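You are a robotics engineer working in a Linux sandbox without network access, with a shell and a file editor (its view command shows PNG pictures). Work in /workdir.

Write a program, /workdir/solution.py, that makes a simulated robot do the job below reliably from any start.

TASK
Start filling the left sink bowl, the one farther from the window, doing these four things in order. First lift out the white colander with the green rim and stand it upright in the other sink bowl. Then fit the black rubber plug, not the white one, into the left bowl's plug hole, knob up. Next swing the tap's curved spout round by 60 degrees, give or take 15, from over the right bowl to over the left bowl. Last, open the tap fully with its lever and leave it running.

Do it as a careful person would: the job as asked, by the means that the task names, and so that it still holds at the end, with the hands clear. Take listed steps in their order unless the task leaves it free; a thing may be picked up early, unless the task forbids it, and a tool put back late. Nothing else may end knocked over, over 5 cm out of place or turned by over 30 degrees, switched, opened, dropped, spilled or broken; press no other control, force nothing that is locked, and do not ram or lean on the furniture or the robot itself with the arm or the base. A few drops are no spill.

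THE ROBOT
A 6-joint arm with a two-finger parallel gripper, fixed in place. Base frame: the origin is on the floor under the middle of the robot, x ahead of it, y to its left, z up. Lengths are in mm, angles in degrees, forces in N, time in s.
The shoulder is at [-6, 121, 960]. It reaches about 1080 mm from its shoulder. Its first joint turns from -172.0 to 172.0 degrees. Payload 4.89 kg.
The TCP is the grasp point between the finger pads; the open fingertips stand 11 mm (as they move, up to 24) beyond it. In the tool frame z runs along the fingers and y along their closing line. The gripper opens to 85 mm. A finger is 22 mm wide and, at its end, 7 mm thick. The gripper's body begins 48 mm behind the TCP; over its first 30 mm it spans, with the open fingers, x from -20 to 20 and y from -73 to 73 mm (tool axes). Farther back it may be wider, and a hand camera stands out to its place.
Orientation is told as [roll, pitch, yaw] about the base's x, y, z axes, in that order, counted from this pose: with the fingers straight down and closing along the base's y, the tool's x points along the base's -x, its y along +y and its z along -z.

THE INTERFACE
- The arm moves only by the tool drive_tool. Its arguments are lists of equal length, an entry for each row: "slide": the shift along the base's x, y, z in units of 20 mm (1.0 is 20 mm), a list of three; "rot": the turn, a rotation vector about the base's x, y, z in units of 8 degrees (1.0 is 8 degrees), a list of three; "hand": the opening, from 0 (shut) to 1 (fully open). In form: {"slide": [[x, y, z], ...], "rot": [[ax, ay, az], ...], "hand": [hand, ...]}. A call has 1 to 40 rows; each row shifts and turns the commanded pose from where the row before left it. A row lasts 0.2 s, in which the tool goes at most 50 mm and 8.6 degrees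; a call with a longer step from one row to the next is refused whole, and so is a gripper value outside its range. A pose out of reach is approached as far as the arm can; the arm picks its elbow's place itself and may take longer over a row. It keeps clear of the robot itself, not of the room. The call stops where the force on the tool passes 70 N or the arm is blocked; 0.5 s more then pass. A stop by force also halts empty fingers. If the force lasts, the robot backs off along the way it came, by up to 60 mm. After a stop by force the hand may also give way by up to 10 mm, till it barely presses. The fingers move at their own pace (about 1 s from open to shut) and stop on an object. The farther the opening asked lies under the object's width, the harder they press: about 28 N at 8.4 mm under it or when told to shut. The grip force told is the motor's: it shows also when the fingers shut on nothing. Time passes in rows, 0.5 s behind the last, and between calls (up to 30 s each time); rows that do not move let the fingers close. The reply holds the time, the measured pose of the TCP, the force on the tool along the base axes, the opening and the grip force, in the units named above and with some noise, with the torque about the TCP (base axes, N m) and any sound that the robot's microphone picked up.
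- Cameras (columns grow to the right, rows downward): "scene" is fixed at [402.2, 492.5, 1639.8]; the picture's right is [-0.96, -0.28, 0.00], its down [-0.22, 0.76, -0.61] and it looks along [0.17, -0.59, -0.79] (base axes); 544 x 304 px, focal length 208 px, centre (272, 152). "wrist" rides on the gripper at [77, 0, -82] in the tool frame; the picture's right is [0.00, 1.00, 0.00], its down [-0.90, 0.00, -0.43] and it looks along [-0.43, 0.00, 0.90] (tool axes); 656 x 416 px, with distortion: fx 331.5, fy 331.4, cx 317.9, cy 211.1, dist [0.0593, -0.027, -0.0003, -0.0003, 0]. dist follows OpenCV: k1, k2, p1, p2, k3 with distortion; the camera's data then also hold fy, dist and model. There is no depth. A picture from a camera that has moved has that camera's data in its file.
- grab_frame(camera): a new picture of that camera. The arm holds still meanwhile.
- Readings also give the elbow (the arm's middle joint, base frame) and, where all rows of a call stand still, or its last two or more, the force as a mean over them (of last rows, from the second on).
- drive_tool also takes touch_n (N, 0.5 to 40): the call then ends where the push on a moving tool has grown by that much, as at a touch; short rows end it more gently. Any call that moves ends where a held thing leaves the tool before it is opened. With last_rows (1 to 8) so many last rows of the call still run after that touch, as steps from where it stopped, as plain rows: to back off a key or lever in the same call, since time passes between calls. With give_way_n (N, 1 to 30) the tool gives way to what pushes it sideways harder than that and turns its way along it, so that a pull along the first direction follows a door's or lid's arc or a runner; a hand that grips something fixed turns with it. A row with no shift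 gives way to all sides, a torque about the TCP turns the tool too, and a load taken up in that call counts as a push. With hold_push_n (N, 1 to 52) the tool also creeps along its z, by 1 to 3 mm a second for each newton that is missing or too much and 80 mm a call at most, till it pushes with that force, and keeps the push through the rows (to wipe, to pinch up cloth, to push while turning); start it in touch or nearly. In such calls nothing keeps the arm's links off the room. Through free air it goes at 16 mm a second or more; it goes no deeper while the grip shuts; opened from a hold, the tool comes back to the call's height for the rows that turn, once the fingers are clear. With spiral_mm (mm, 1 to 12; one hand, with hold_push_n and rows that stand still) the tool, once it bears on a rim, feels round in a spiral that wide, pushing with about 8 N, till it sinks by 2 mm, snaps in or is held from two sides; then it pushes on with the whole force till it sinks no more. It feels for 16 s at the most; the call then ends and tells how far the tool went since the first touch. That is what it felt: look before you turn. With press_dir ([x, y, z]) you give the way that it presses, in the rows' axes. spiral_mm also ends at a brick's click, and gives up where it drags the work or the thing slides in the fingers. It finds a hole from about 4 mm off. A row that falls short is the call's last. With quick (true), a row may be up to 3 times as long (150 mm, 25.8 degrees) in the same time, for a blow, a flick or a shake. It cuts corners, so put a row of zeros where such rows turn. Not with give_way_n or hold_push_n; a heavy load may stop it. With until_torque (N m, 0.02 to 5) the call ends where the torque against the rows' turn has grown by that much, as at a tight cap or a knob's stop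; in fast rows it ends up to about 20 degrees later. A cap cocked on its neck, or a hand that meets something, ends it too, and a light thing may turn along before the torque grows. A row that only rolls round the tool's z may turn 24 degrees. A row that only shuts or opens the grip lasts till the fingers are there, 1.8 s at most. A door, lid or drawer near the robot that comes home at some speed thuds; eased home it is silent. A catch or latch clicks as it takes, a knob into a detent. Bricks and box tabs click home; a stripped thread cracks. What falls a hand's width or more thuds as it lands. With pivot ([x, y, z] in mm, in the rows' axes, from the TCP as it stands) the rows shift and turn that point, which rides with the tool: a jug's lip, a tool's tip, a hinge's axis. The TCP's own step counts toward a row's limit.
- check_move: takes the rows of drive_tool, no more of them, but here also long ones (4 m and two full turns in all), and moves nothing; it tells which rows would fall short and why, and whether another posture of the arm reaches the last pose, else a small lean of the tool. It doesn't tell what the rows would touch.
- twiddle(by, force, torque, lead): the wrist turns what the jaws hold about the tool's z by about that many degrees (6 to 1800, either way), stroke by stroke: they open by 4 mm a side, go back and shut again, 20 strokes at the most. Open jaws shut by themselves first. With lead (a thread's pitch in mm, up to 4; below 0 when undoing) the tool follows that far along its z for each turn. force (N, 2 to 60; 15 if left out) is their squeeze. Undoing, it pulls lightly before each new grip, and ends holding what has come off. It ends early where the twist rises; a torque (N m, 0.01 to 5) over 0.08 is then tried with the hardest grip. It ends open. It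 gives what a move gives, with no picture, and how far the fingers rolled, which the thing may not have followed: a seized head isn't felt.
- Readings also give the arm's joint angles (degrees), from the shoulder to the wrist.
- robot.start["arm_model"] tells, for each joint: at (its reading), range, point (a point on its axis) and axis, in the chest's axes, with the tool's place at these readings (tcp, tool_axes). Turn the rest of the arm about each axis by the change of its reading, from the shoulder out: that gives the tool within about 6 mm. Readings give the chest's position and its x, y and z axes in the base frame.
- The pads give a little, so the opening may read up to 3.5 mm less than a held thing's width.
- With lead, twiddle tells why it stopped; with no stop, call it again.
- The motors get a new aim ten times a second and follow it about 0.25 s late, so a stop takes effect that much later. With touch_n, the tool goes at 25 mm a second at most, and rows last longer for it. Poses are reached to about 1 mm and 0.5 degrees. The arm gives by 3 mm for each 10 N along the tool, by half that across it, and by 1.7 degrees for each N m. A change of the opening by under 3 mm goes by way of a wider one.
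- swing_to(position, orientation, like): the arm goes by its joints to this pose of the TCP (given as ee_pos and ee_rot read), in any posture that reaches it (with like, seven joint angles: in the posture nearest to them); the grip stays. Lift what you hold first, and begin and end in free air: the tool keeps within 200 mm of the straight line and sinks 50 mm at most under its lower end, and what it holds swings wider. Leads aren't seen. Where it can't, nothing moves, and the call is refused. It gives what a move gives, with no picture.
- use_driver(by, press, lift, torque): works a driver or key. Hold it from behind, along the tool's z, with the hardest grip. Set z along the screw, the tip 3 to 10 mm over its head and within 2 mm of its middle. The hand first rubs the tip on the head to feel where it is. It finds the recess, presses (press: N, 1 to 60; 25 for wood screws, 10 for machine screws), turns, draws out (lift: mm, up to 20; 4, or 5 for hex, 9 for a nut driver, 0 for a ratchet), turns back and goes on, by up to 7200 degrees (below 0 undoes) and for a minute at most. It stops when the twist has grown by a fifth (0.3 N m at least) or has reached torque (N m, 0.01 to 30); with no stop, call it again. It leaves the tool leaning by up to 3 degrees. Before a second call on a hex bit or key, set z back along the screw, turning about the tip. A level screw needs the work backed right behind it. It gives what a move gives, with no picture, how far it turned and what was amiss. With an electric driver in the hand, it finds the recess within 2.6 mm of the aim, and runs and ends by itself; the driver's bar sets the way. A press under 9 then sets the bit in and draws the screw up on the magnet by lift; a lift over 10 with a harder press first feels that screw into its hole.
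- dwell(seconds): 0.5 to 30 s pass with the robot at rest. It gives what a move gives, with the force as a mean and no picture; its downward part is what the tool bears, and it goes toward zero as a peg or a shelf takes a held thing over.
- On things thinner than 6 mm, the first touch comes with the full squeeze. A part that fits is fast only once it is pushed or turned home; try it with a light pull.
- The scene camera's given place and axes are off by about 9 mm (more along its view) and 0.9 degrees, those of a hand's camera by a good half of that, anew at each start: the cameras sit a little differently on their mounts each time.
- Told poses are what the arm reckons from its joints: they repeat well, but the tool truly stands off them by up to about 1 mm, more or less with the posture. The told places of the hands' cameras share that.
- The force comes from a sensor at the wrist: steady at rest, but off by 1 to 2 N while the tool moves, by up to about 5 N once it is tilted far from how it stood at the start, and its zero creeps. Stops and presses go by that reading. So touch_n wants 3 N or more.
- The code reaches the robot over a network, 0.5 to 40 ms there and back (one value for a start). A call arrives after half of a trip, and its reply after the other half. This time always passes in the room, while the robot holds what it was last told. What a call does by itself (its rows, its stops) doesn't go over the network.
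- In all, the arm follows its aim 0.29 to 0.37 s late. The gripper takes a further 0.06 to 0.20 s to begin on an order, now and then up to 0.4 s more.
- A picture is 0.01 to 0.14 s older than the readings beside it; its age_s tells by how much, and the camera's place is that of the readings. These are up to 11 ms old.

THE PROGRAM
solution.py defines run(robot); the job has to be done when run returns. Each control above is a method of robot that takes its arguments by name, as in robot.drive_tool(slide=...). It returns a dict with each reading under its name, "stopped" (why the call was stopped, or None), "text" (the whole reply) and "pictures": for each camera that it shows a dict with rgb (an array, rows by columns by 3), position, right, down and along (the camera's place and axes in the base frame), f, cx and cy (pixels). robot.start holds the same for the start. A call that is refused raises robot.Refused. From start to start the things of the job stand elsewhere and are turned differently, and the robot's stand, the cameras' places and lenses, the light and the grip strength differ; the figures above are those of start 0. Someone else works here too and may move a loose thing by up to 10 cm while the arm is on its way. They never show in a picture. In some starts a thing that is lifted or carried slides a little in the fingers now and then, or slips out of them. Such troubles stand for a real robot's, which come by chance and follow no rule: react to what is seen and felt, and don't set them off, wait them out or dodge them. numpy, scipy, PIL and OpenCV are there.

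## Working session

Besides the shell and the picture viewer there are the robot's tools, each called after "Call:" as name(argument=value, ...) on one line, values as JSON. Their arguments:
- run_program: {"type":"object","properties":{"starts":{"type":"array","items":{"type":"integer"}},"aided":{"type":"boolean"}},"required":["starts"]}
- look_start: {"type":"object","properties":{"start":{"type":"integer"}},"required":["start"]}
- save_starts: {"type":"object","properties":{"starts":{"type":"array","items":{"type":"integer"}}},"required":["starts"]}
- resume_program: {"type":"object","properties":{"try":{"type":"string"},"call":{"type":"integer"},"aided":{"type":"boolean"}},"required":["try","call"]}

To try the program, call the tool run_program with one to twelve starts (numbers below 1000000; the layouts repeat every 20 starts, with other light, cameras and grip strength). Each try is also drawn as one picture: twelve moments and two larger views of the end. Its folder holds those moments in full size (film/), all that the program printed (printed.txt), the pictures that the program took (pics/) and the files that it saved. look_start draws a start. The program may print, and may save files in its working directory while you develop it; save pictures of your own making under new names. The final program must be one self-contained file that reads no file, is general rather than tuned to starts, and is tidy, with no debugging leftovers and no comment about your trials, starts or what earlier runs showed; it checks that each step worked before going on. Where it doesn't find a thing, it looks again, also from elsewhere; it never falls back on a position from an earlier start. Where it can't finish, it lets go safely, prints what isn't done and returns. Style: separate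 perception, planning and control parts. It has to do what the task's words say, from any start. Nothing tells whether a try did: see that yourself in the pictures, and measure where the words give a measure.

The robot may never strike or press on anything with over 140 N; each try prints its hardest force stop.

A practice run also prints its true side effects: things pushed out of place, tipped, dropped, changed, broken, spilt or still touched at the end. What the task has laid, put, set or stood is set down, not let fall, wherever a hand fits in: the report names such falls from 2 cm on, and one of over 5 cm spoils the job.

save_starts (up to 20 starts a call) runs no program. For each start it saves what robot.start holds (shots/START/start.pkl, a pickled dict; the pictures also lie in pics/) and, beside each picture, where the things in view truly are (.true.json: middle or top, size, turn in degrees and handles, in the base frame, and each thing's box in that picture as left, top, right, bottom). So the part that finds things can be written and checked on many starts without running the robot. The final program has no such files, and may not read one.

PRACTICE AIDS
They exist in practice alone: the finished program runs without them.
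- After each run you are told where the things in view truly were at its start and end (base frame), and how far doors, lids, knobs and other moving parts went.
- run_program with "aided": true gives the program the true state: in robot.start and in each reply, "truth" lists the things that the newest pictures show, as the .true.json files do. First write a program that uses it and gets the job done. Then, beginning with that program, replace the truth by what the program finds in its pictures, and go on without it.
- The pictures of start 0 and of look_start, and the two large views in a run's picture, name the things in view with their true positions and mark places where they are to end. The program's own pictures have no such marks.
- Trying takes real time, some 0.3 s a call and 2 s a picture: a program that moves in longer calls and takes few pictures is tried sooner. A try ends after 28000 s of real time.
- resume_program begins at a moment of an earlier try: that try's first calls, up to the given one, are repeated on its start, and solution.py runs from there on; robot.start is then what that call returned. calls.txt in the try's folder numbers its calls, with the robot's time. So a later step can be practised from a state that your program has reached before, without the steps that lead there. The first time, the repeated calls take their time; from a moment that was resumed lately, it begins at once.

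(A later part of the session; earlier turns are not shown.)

```bash
cd /workdir; cat > dev/tr.py <<'E'
import json,pickle,numpy as np
def things(s):
    T=[]
    for c in('scene','wrist'):
        for t in json.load(open(f'/workdir/shots/{s}/pics/000_{c}.true.json'))['things']:
            t=dict(t);t.pop('box',0)
            if t not in T:T.append(t)
    return T
def truth(s):
    T={}
    for t in things(s): T.setdefault(t['name'],t)
    return T
def start(s): return pickle.load(open(f'/workdir/shots/{s}/start.pkl','rb'))
def frame(s):
    T=truth(s); a=np.radians(T['right sink bowl']['yaw']+90)
    R=np.array([[np.cos(a),-np.sin(a),0],[np.sin(a),np.cos(a),0],[0,0,1]])
    o=np.array(T['tap spout']['pivot']);o[2]=0
    return o,R
if __name__=='__main__':
  for s in range(20):
    o,R=frame(s)
    print(s,'base in sink frame',(R.T@-o).round(),round(np.degrees(np.arctan2(R[1,0],R[0,0]))))
    for t in things(s):
        if 'centre' in t and 'tap' not in t['name']: print('   ',t['name'],(R.T@(t['centre']-o)).round(),t['size'])
E
python3 dev/tr.py
```

```text
0 base in sink frame [-921. -206.    0.] 0
    colander [-197.  144.  797.] [161.0, 157.0, 85.0]
    sink plug [-556.   97.  913.] [68.0, 66.0, 27.0]
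1 base in sink frame [-1021.  -307.     0.] 45
    colander [-197.  144.  797.] [161.0, 157.0, 85.0]
    sink plug [-489.  249.  913.] [68.0, 66.0, 27.0]
2 base in sink frame [-921. -306.    0.] -45
    colander [-187.  193.  797.] [161.0, 157.0, 85.0]
    sink plug [-573.  184.  913.] [68.0, 66.0, 27.0]
3 base in sink frame [-871. -206.    0.] -45
    colander [-188.  198.  797.] [161.0, 157.0, 85.0]
    sink plug [-493.  144.  913.] [68.0, 66.0, 27.0]
    sink plug [-511. -193.  913.] [68.0, 66.0, 27.0]
    white plate [ -83. -344.  999.] [190.0, 190.0, 21.0]
    white plate [ -83. -455.  999.] [190.0, 190.0, 21.0]
    dish rack [-144. -448.  936.] [304.0, 394.0, 74.0]
4 base in sink frame [-971. -156.    0.] -45
    colander [-183.  196.  797.] [161.0, 157.0, 85.0]
    sink plug [-515.  206.  913.] [68.0, 66.0, 27.0]
    sink plug [-511.  -14.  913.] [68.0, 66.0, 27.0]
5 base in sink frame [-971. -306.    0.] 0
    colander [-190.  180.  797.] [161.0, 157.0, 85.0]
    sink plug [-513.  269.  913.] [68.0, 66.0, 27.0]
    sink plug [-511.  -79.  913.] [68.0, 66.0, 27.0]
6 base in sink frame [-971. -256.    0.] 0
    colander [-111.  169.  797.] [161.0, 157.0, 85.0]
    sink plug [-484.  306.  913.] [68.0, 66.0, 27.0]
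7 base in sink frame [-871. -206.    0.] -45
    colander [-197.  144.  797.] [161.0, 157.0, 85.0]
    sink plug [-553.   52.  913.] [68.0, 66.0, 27.0]
8 base in sink frame [-1021.  -306.     0.] -90
    colander [-125.  133.  797.] [161.0, 157.0, 85.0]
    sink plug [-444.  391.  913.] [68.0, 66.0, 27.0]
    sink plug [-511.   -9.  913.] [68.0, 66.0, 27.0]
9 base in sink frame [-871. -306.    0.] 0
    colander [-138.  184.  797.] [161.0, 157.0, 85.0]
    sink plug [-575.  151.  913.] [68.0, 66.0, 27.0]
    sink plug [-511. -187.  913.] [68.0, 66.0, 27.0]
10 base in sink frame [-1021.  -206.     0.] 0
    colander [-188.  185.  797.] [161.0, 157.0, 85.0]
    sink plug [-583.  111.  913.] [68.0, 66.0, 27.0]
11 base in sink frame [-921. -156.    0.] -45
    colander [-197.  144.  797.] [161.0, 157.0, 85.0]
    sink plug [-567.   92.  913.] [68.0, 66.0, 27.0]
12 base in sink frame [-921. -406.    0.] 0
    colander [-160.  116.  797.] [161.0, 157.0, 85.0]
    sink plug [-568.  281.  913.] [68.0, 66.0, 27.0]
13 base in sink frame [-921. -306.    0.] -45
    colander [-193.  135.  797.] [161.0, 157.0, 85.0]
    sink plug [-501.  131.  913.] [68.0, 66.0, 27.0]
14 base in sink frame [-921. -206.    0.] -45
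    colander [-190.  187.  797.] [161.0, 157.0, 85.0]
    sink plug [-559.  232.  913.] [68.0, 66.0, 27.0]
15 base in sink frame [-921. -206.    0.] -90
    colander [-190.  179.  797.] [161.0, 157.0, 85.0]
    sink plug [-538.  138.  913.] [68.0, 66.0, 27.0]
16 base in sink frame [-921. -206.    0.] -45
    colander [-126.  192.  797.] [161.0, 157.0, 85.0]
    sink plug [-511.  170.  913.] [68.0, 66.0, 27.0]
    sink plug [-511. -245.  913.] [68.0, 66.0, 27.0]
17 base in sink frame [-921. -306.    0.] 0
    colander [-121.  189.  797.] [161.0, 157.0, 85.0]
    sink plug [-538.  259.  913.] [68.0, 66.0, 27.0]
18 base in sink frame [-921. -206.    0.] -90
    colander [-197.  144.  797.] [161.0, 157.0, 85.0]
    sink plug [-539.  125.  913.] [68.0, 66.0, 27.0]
    sink plug [-511. -242.  913.] [68.0, 66.0, 27.0]
19 base in sink frame [-871. -206.    0.] 0
    colander [-196.  117.  797.] [161.0, 157.0, 85.0]
    sink plug [-558.  396.  913.] [68.0, 66.0, 27.0]
    sink plug [-511.   32.  913.] [68.0, 66.0, 27.0]
```

Call:
look_start(start=5)

```text
t: 0.0
ee_pos: [296.5, 249.0, 1298.5]
ee_rot: [0.2, 0.0, 0.0]
contact_force: [0.0, 0.0, 0.0]
ft_torque: [0.0, 0.0, 0.0]
grip_width: 85.3
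finger_force: 0.0
joint angles: [23.4, -18.4, 0.0, 81.5, 63.2, 89.8, 23.4]
elbow: [-66.2, -47.0, 1363.3]
chest position: [0.0, 0.1, 960.0]
chest axes: [[1.0, -0.0002, 0.0], [0.0002, 1.0, 0.0], [0.0, 0.0, 1.0]]
pictures: runs/002_start5/pics/000_scene.png, runs/002_start5/pics/000_wrist.png
```

```bash
cd /workdir; python3 -c "
import cv2,numpy as np,sys
sys.path.insert(0,'dev')
from tr import *
ims=[]
for s in [0,3,4,5,10,13,17,7,18,16,19,15]:
    d=start(s);p=d['pictures']['scene'];T=truth(s)
    v=np.array(T['tap spout']['pivot'])+[0,0,30]-p['position']
    u=int(p['cx']+p['f']*v@p['right']/(v@p['along']));w=int(p['cy']+p['f']*v@p['down']/(v@p['along']))
    im=cv2.copyMakeBorder(p['rgb'][:,:,::-1],60,60,60,60,0)[w:w+120,u:u+120]
    ims.append(cv2.resize(im,None,fx=4,fy=4,interpolation=cv2.INTER_CUBIC))
cv2.imwrite('dev/a.png',np.vstack([np.hstack(ims[i*4:i*4+4]) for i in range(3)]))
"
```

```text
(no output)
```

View /workdir/dev/a.png

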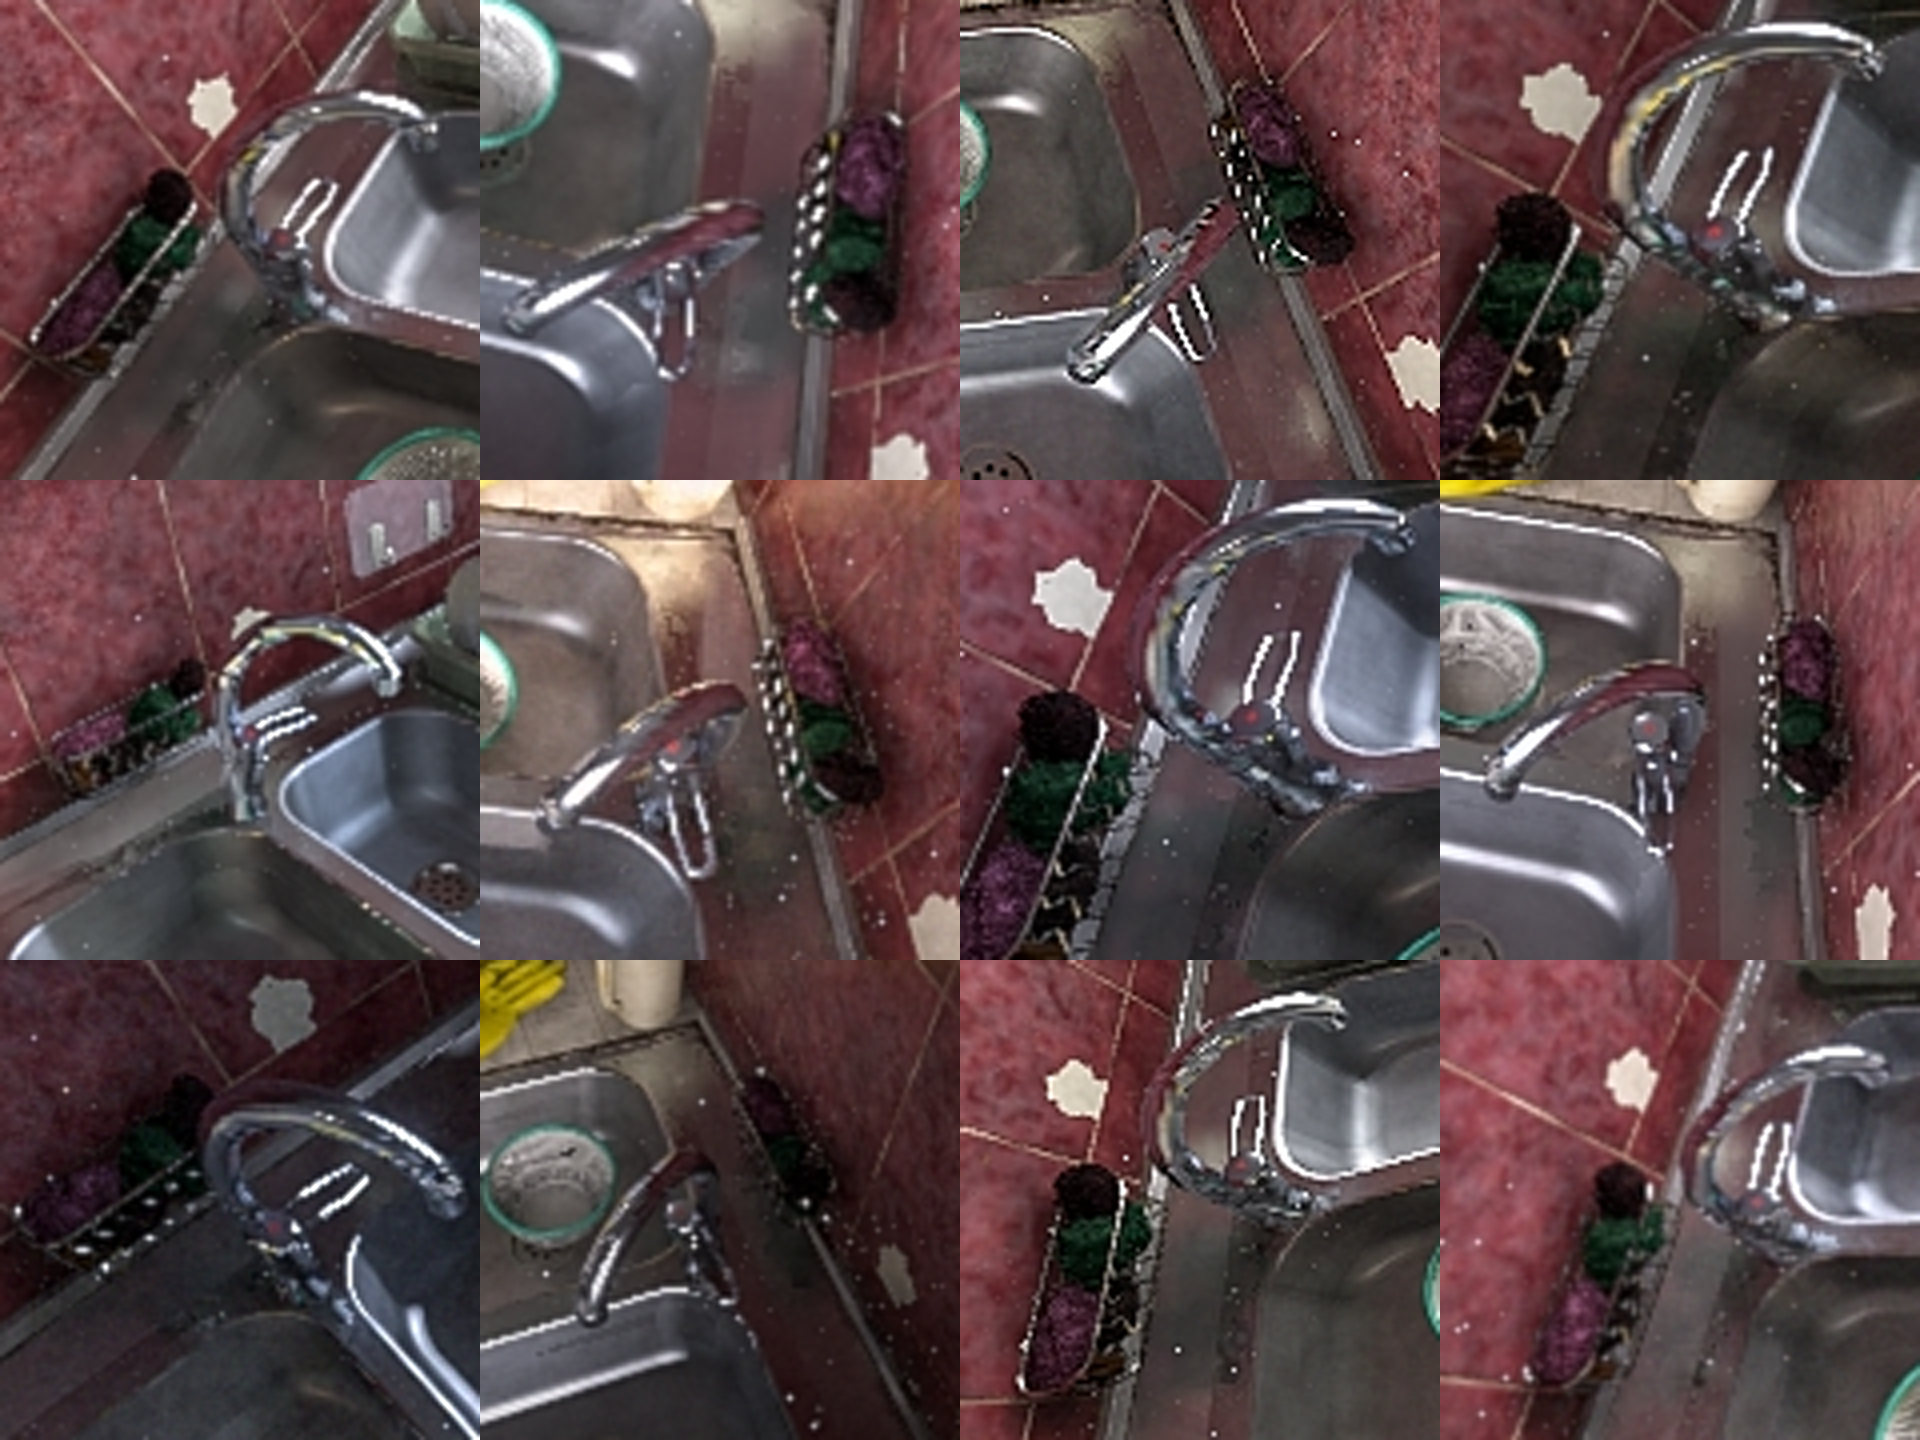

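```bash
cd /workdir; cat > dev/base.py <<'E'
import numpy as np, pickle, cv2
from scipy.spatial.transform import Rotation as Rot
DOWN=np.diag([-1.,1,-1])
def Rz(a): return Rot.from_euler('z',a,degrees=True).as_matrix()
def Ry(a): return Rot.from_euler('y',a,degrees=True).as_matrix()
def Rx(a): return Rot.from_euler('x',a,degrees=True).as_matrix()
def tool(yaw,tilt=0,roll=0): return Rz(yaw)@Ry(-tilt)@Rz(roll)@DOWN
class A:
    def __init__(s,robot):
        s.r=robot; s.last=robot.start; s.hand=min(1,robot.start['grip_width']/85); s.pics=[]
        s.T={}
        s.note(robot.start)
    def note(s,r):
        if 'ee_pos' in r: s.last=r
        for t in (r.get('truth') or [])[::-1]: s.T[t['name']]=t
    @property
    def p(s): return np.array(s.last['ee_pos'])
    @property
    def R(s): return Rot.from_euler('xyz',s.last['ee_rot'],degrees=True).as_matrix()@DOWN
    def go(s,p=None,R=None,hand=None,step=40,**k):
        p=s.p if p is None else np.array(p,float); R=s.R if R is None else R
        if hand is not None: s.hand=hand
        d=p-s.p; w=Rot.from_matrix(R@s.R.T).as_rotvec(degrees=True)
        n=int(max(1,np.ceil(np.linalg.norm(d)/step),np.ceil(np.linalg.norm(w)/8)))
        r=s.r.drive_tool(slide=[list(d/n/20)]*n,rot=[list(w/n/8)]*n,hand=[s.hand]*n,**k)
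        s.note(r)
        print('go',p.round(1),'->',r['ee_pos'],r['ee_rot'],'F',r['contact_force'],r['ft_torque'],'w',r['grip_width'],r['finger_force'],r['stopped'],r['joint angles'])
        return r
    def shot(s,cam='wrist'):
        r=s.r.grab_frame(camera=cam); s.note(r)
        p=dict(r['pictures'][cam]); p['ee_pos']=s.p; p['R']=s.R; p['cam']=cam; p['truth']=r.get('truth'); p['grip']=s.last['grip_width']
        s.pics.append(p); pickle.dump(s.pics,open('pics.pkl','wb'))
        return r
E
cat dev/base.py > solution.py; cat >> solution.py <<'E'
def run(robot):
    a=A(robot)
    print(robot.start.get('truth'))
    r=a.go([450,270,1200],tool(0,0)); print(r['text'], list(r.keys()), list(r['pictures'].keys()))
    r=a.shot(); print(r['text'], list(r.keys()))
    a.shot('scene')
    for p,R in [([640,206,1300],tool(0,-15)),([700,360,1200],tool(0,-20)),([700,30,1230],tool(0,-20)),
                ([700,100,1150],tool(0,30)),([740,160,1040],tool(0,45)),([760,300,1040],tool(-40,45)),([770,20,1040],tool(40,40)),([760,120,980],tool(10,60)),
                ([700,300,1050],tool(0,0)),([700,350,930],tool(0,0)),([600,330,1100],tool(0,0)),([365,303,1020],tool(0,0)),([365,303,960],tool(0,30)),([365,303,1100],tool(90,0))]:
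        a.go(p,R); a.shot()
    a.shot('scene')
    a.go([500,203,1200],tool(0,0),hand=0);a.go(); a.shot();a.shot('scene')
E
```

```text
(no output)
```

Call:
run_program(starts=[0], aided=true)

```text
start 0: the program ran to its end; ended at 36 s after 36 calls; force stops 0; side effects: none; picture: runs/003_start0/film.png
truly, at the start (base frame, mm): colander middle [724.0, 350.0, 797.0], turned -90.0 degrees; right sink bowl top [737.0, 54.0, 755.0], turned -90.0 degrees; sink plug middle [365.0, 303.0, 913.0], turned -128.0 degrees; left plug hole top [767.0, 363.0, 749.0], turned -90.0 degrees; tap spout middle [859.0, 158.0, 1091.0], turned to 62.0 degrees (shut 0.0, open 62.0); tap lever middle [898.0, 185.0, 994.0], turned to -0.0 degrees (shut 0.0, open 28.0)
truly, at the end (base frame, mm): colander middle [724.0, 350.0, 797.0], turned -90.0 degrees; right sink bowl top [737.0, 54.0, 755.0], turned -90.0 degrees; sink plug middle [365.0, 303.0, 913.0], turned -128.0 degrees; left plug hole top [767.0, 363.0, 749.0], turned -90.0 degrees; tap spout middle [859.0, 158.0, 1091.0], turned to 62.0 degrees (shut 0.0, open 62.0); tap lever middle [898.0, 185.0, 994.0], turned to -0.0 degrees (shut 0.0, open 28.0); sink plug middle [410.0, -36.0, 913.0], turned -90.0 degrees
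truly, parts that move: tap spout turns from 0 (shut) to 62 (open) degrees: 62 at the start, 62 to 62 on the way, 62 at the end; tap lever turns from 0 (shut) to 28 (open) degrees: -0 at the start, -0 to -0 on the way, -0 at the end
0, 3.5, 30.7, 88.4, 6.2]
go [ 700.  360. 1200.] -> [643.2, 229.3, 1281.0] [-0.1, 14.8, 0.1] F [-1.3, -0.5, 0.8] [0.1, -0.18, -0.02] w 85.1 0.1 None [8.3, 43.3, 0.0, 3.0, 31.6, 88.0, 8.0]
go [ 700.   30. 1230.] -> [700.3, 30.4, 1230.0] [0.2, 20.0, 0.0] F [-0.8, -0.9, 1.4] [0.16, -0.17, -0.06] w 85.1 0.1 None [-8.3, 44.9, 0.0, 9.1, 34.2, 92.6, -7.9]
go [ 700.  100. 1150.] -> [700.8, 100.1, 1150.9] [0.1, -29.9, -0.2] F [-1.3, 0.0, 0.0] [-0.02, -0.17, 0.0] w 85.1 0.0 None [-3.7, 5.5, 0.0, 95.1, 130.4, 88.1, -3.1]
go [ 740.  160. 1040.] -> [739.5, 159.5, 1039.8] [-0.1, -45.0, 0.1] F [-1.3, -0.7, -1.6] [0.05, -0.27, 0.08] w 85.1 0.0 None [2.9, 17.1, 0.0, 108.1, 170.2, 92.1, 2.0]
go [ 760.  300. 1040.] -> [759.9, 300.3, 1039.6] [-0.2, -44.8, -40.0] F [-1.1, -0.8, -1.1] [-0.01, -0.2, 0.12] w 85.1 0.1 None [24.7, 33.1, 0.0, 78.3, 134.2, 129.7, 56.5]
go [ 770.   20. 1040.] -> [769.8, 20.5, 1038.9] [0.5, -40.2, 39.8] F [-1.5, -1.4, -0.3] [0.18, -0.15, 0.03] w 85.1 0.2 None [-20.8, 19.0, 0.0, 97.6, 138.6, 55.5, -53.8]
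go [760. 120. 980.] -> [760.3, 119.1, 980.6] [-0.7, -59.8, 10.7] F [-2.3, -1.0, -0.8] [0.07, -0.23, 0.06] w 85.1 0.1 None [-6.0, 28.3, 0.0, 115.8, 202.9, 76.3, -8.5]
go [ 700.  300. 1050.] -> [699.6, 299.8, 1050.8] [0.0, -0.4, -0.2] F [-0.4, -0.2, -0.1] [0.05, -0.06, 0.0] w 85.1 0.0 None [14.2, 28.4, 0.0, 67.8, 96.5, 90.1, 14.4]
go [700. 350. 930.] -> [700.0, 349.8, 929.5] [-0.1, 0.1, -0.2] F [-0.6, 0.0, -0.1] [0.01, -0.11, 0.02] w 85.1 0.1 None [18.1, 35.9, 0.0, 73.9, 109.6, 90.1, 18.3]
go [ 600.  330. 1100.] -> [600.4, 328.9, 1099.9] [0.0, 0.0, 0.3] F [-0.5, -0.2, 0.2] [0.04, -0.07, -0.01] w 85.1 0.1 None [19.1, 17.4, 0.0, 76.1, 93.5, 90.0, 18.8]
go [ 365.  303. 1020.] -> [365.2, 303.7, 1019.9] [0.0, 0.0, 0.3] F [-0.4, 0.0, 1.8] [0.02, -0.04, 0.0] w 85.1 0.1 None [26.7, -8.8, 0.0, 116.3, 107.5, 90.0, 26.5]
go [365. 303. 960.] -> [365.4, 302.7, 960.9] [0.4, -29.5, -0.4] F [-0.8, 0.1, -0.3] [-0.04, -0.12, 0.0] w 85.1 0.1 None [36.2, -8.7, 0.0, 138.4, 154.4, 106.7, 32.7]
go [ 365.  303. 1100.] -> [365.0, 303.0, 1099.4] [0.0, -0.4, 90.1] F [-0.6, 0.3, -0.3] [-0.04, -0.1, -0.01] w 85.1 0.1 None [26.4, -11.3, 0.0, 106.5, 95.4, 89.6, -63.6]
go [ 500.  203. 1200.] -> [500.0, 203.0, 1200.1] [0.0, 0.2, 0.0] F [-1.0, 0.0, 0.0] [0.0, -0.14, -0.01] w 0.0 22.0 None [8.7, -2.9, 0.0, 84.4, 81.3, 89.9, 8.6]
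go [ 500.   203.  1200.1] -> [500.0, 203.2, 1200.0] [0.0, 0.1, 0.2] F [-1.2, 0.1, -0.1] [-0.03, -0.17, 0.0] w 0.0 21.9 None [8.7, -2.9, 0.0, 84.4, 81.4, 90.0, 8.6]
```

```bash
cd /workdir; ls runs/003_start0 runs/003_start0/pics; head -c 3500 runs/003_start0/printed.txt; cat > dev/sheet.py <<'E'
import sys,glob,cv2,numpy as np
def sheet(files,out,cols=3,scale=1):
    ims=[]
    for f in files:
        im=cv2.imread(f) if isinstance(f,str) else f
        c=np.zeros((416,656,3),np.uint8); 
        if im.shape[:2]!=(416,656): 
            k=min(656/im.shape[1],416/im.shape[0]); im=cv2.resize(im,None,fx=k,fy=k,interpolation=cv2.INTER_CUBIC)[:416,:656]
        c[:im.shape[0],:im.shape[1]]=im
        if isinstance(f,str): cv2.putText(c,f.replace('runs/','').replace('pics/',''),(5,20),0,0.5,(0,255,255),1)
        ims.append(cv2.resize(c,None,fx=scale,fy=scale,interpolation=cv2.INTER_AREA if scale<1 else cv2.INTER_CUBIC))
    while len(ims)%cols: ims.append(ims[0]*0)
    cv2.imwrite(out,np.vstack([np.hstack(ims[i:i+cols]) for i in range(0,len(ims),cols)]))
if __name__=='__main__':
    sheet(sys.argv[3:],'/workdir/dev/a.png',int(sys.argv[1]),float(sys.argv[2]))
E
python3 dev/sheet.py 3 1 $(ls runs/003_start0/pics/*.png | sed -n 3,11p); cp dev/a.png dev/b.png;  python3 dev/sheet.py 3 1 $(ls runs/003_start0/pics/*.png | sed -n 12,23p)
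```

```text
runs/003_start0:
calls.txt
film
film.png
pics
pics.pkl
printed.txt
solution.py

runs/003_start0/pics:
000_scene.json
000_scene.png
000_wrist.json
000_wrist.png
002_wrist.json
002_wrist.png
003_scene.json
003_scene.png
005_wrist.json
005_wrist.png
007_wrist.json
007_wrist.png
010_wrist.json
010_wrist.png
012_wrist.json
012_wrist.png
014_wrist.json
014_wrist.png
017_wrist.json
017_wrist.png
019_wrist.json
019_wrist.png
022_wrist.json
022_wrist.png
024_wrist.json
024_wrist.png
026_wrist.json
026_wrist.png
029_wrist.json
029_wrist.png
031_wrist.json
031_wrist.png
033_wrist.json
033_wrist.png
036_wrist.json
036_wrist.png
037_scene.json
037_scene.png
040_wrist.json
040_wrist.png
041_scene.json
041_scene.png
[{'name': 'colander', 'centre': [724.0, 350.0, 797.0], 'size': [161.0, 157.0, 85.0], 'yaw': -90.0, 'tilt': 0, 'foot_top_z': [755.0, 840.0]}, {'name': 'right sink bowl', 'top': [737.0, 54.0, 755.0], 'size': [180.0, 320.0], 'yaw': -90.0}, {'name': 'sink plug', 'centre': [365.0, 303.0, 913.0], 'size': [68.0, 66.0, 27.0], 'yaw': -128.0, 'tilt': 0, 'foot_top_z': [900.0, 927.0], 'handles': [[365.0, 303.0, 922.0]]}, {'name': 'left plug hole', 'top': [767.0, 363.0, 749.0], 'size': [72.0, 72.0], 'yaw': -90.0}, {'name': 'tap spout', 'centre': [859.0, 158.0, 1091.0], 'handles': [[821.0, 130.0, 1133.0]], 'moves': 'turns', 'axis': [0.0, 0.0, 1.0], 'pivot': [921.0, 206.0, 985.0], 'now': 62.0, 'shut_open': [0.0, 62.0]}, {'name': 'tap lever', 'centre': [898.0, 185.0, 994.0], 'handles': [[910.0, 115.0, 981.0]], 'moves': 'turns', 'axis': [-0.95, -0.11, -0.28], 'pivot': [897.0, 199.0, 989.0], 'now': -0.0, 'shut_open': [0.0, 28.0]}]
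go [ 450.  270. 1200.] -> [449.4, 269.5, 1200.0] [0.0, 0.2, 0.0] F [-1.2, 0.0, 0.8] [-0.02, -0.19, -0.01] w 85.1 0.1 None [18.2, -4.4, 0.0, 85.9, 81.2, 90.0, 18.2]
t: 1.8
ee_pos: [449.4, 269.5, 1200.0]
ee_rot: [0.0, 0.2, 0.0]
contact_force: [-1.2, 0.0, 0.8]
ft_torque: [-0.02, -0.19, -0.01]
grip_width: 85.1
finger_force: 0.1
joint angles: [18.2, -4.4, 0.0, 85.9, 81.2, 90.0, 18.2]
elbow: [27.0, -3.9, 1384.0]
joints allow a turn about the tool's z of: [150.0, -190.0]
chest position: [0.0, -0.0, 959.8]
chest axes: [[1.0, 0.0, 0.0], [0.0, 1.0, 0.0], [0.0, 0.0, 1.0]] ['stopped', 'text', 't', 'ee_pos', 'ee_rot', 'contact_force', 'ft_torque', 'grip_width', 'finger_force', 'joint angles', 'elbow', "joints allow a turn about the tool's z of", 'chest position', 'chest axes', 'truth', 'pictures'] []
taken ['stopped', 'text', 'taken', 'truth', 'pictures']
go [ 640.  206. 1300.] -> [635.6, 207.3, 1297.3] [0.1, 14.3, 0.1] F [-0.5, -0.9, 0.6] [0.16, -0.09, -0.03] w 85.1 0.0 None [6.5, 41.4, 0.0, 3.5, 30.7, 88.4, 6.2]
go [ 700.  360. 1200.] -> [643.2, 229.3, 1281.0] [-0.1, 14.8, 0.1] F [-1.3, -0.5, 0.8] [0.1, -0.18, -0.02] w 85.1 0.1 None [8.3, 43.3, 0.0, 3.0, 31.6, 88.0, 8.0]
go [ 700.   30. 1230.] -> [700.3, 30.4, 1230.0] [0.2, 20.0, 0.0] F [-0.8, -0.9, 1.4] [0.16, -0.17, -0.06] w 85.1 0.1 None [-8.3, 44.9, 0.0, 9.1, 34.2, 92.6, -7.9]
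go [ 700.  100. 1150.] -> [700.8, 100.1, 1150.9] [0.1, -29.9, -0.2] F [-1.3, 0.0, 0.0] [-0.02, -0.17, 0.0] w 85.1 0.0 None [-3.7, 5.5, 0.0, 95.1, 130.4, 88.1, -3.1]
go [ 740.  160. 1040.] -> [739.5, 159.5, 1039.8] [-0.1, -45.0, 0.1] F [-1.3, -0.7, -1.6] [0.05, -0.27, 0.08] w 85.1 0.0 None [2.9, 17.1, 0.0, 108.1, 170.2, 92.1, 2.0]
go [ 760.  300. 1040.] -> [759.9, 300.3, 1039.6] [-0.2, -44.8, -40.0] F [-1.1, -0.8, -1.1] [-0.01, -0.2, 0.12] w 85.1 0.1 None [24.7, 33.1, 0.0, 78.3, 134.2, 129.7, 56.5]
go [ 770.   20. 1040.] -> [769.8, 20.5, 1038.9] [0.5, -40.2, 39.8] F [-1.5, -1.4, -0.3] [0.18, -0.15, 0.03] w 85.1 0.2 None [-20.8, 19.0, 0.0, 97.6, 138.6, 55.5, -53.8]
go [760. 120. 980.] -> [760.3, 119.1, 980.6] [-0.7, -59.8, 10.7] F [-2.3, -1.0, -0.8] [0.07, -0.23, 0.06] w 85.1 0.1 None [-6.0, 28.3, 0.0, 115.8, 202.9, 76.3, -8.5]
go [ 700.  300. 1050.] -> [699.6, 299.8, 1050.8] [0.0, -0.4, -0.2] F [-0.4, -0.2, -0.1] [0.05, -0.06, 0.0] w 85.1 0.0 None [14.2, 28.4, 0.0, 67.8, 96.5, 90.1, 14.4]
go [700. 350. 930.] -> [700.0, 349.8, 929.5] [-0.1, 0.1, -0.2] F [-0.6, 0.0, -0.1] [0.01, -0.11, 0.02] w 85.1 0.1 None [18.1, 35.9, 0.0, 73.9, 109.6, 90.1, 18.3]
go [ 600.  330. 1100.] -> [600.4, 328.9, 1099.9] [0.0, 0.0, 0.3] F
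```

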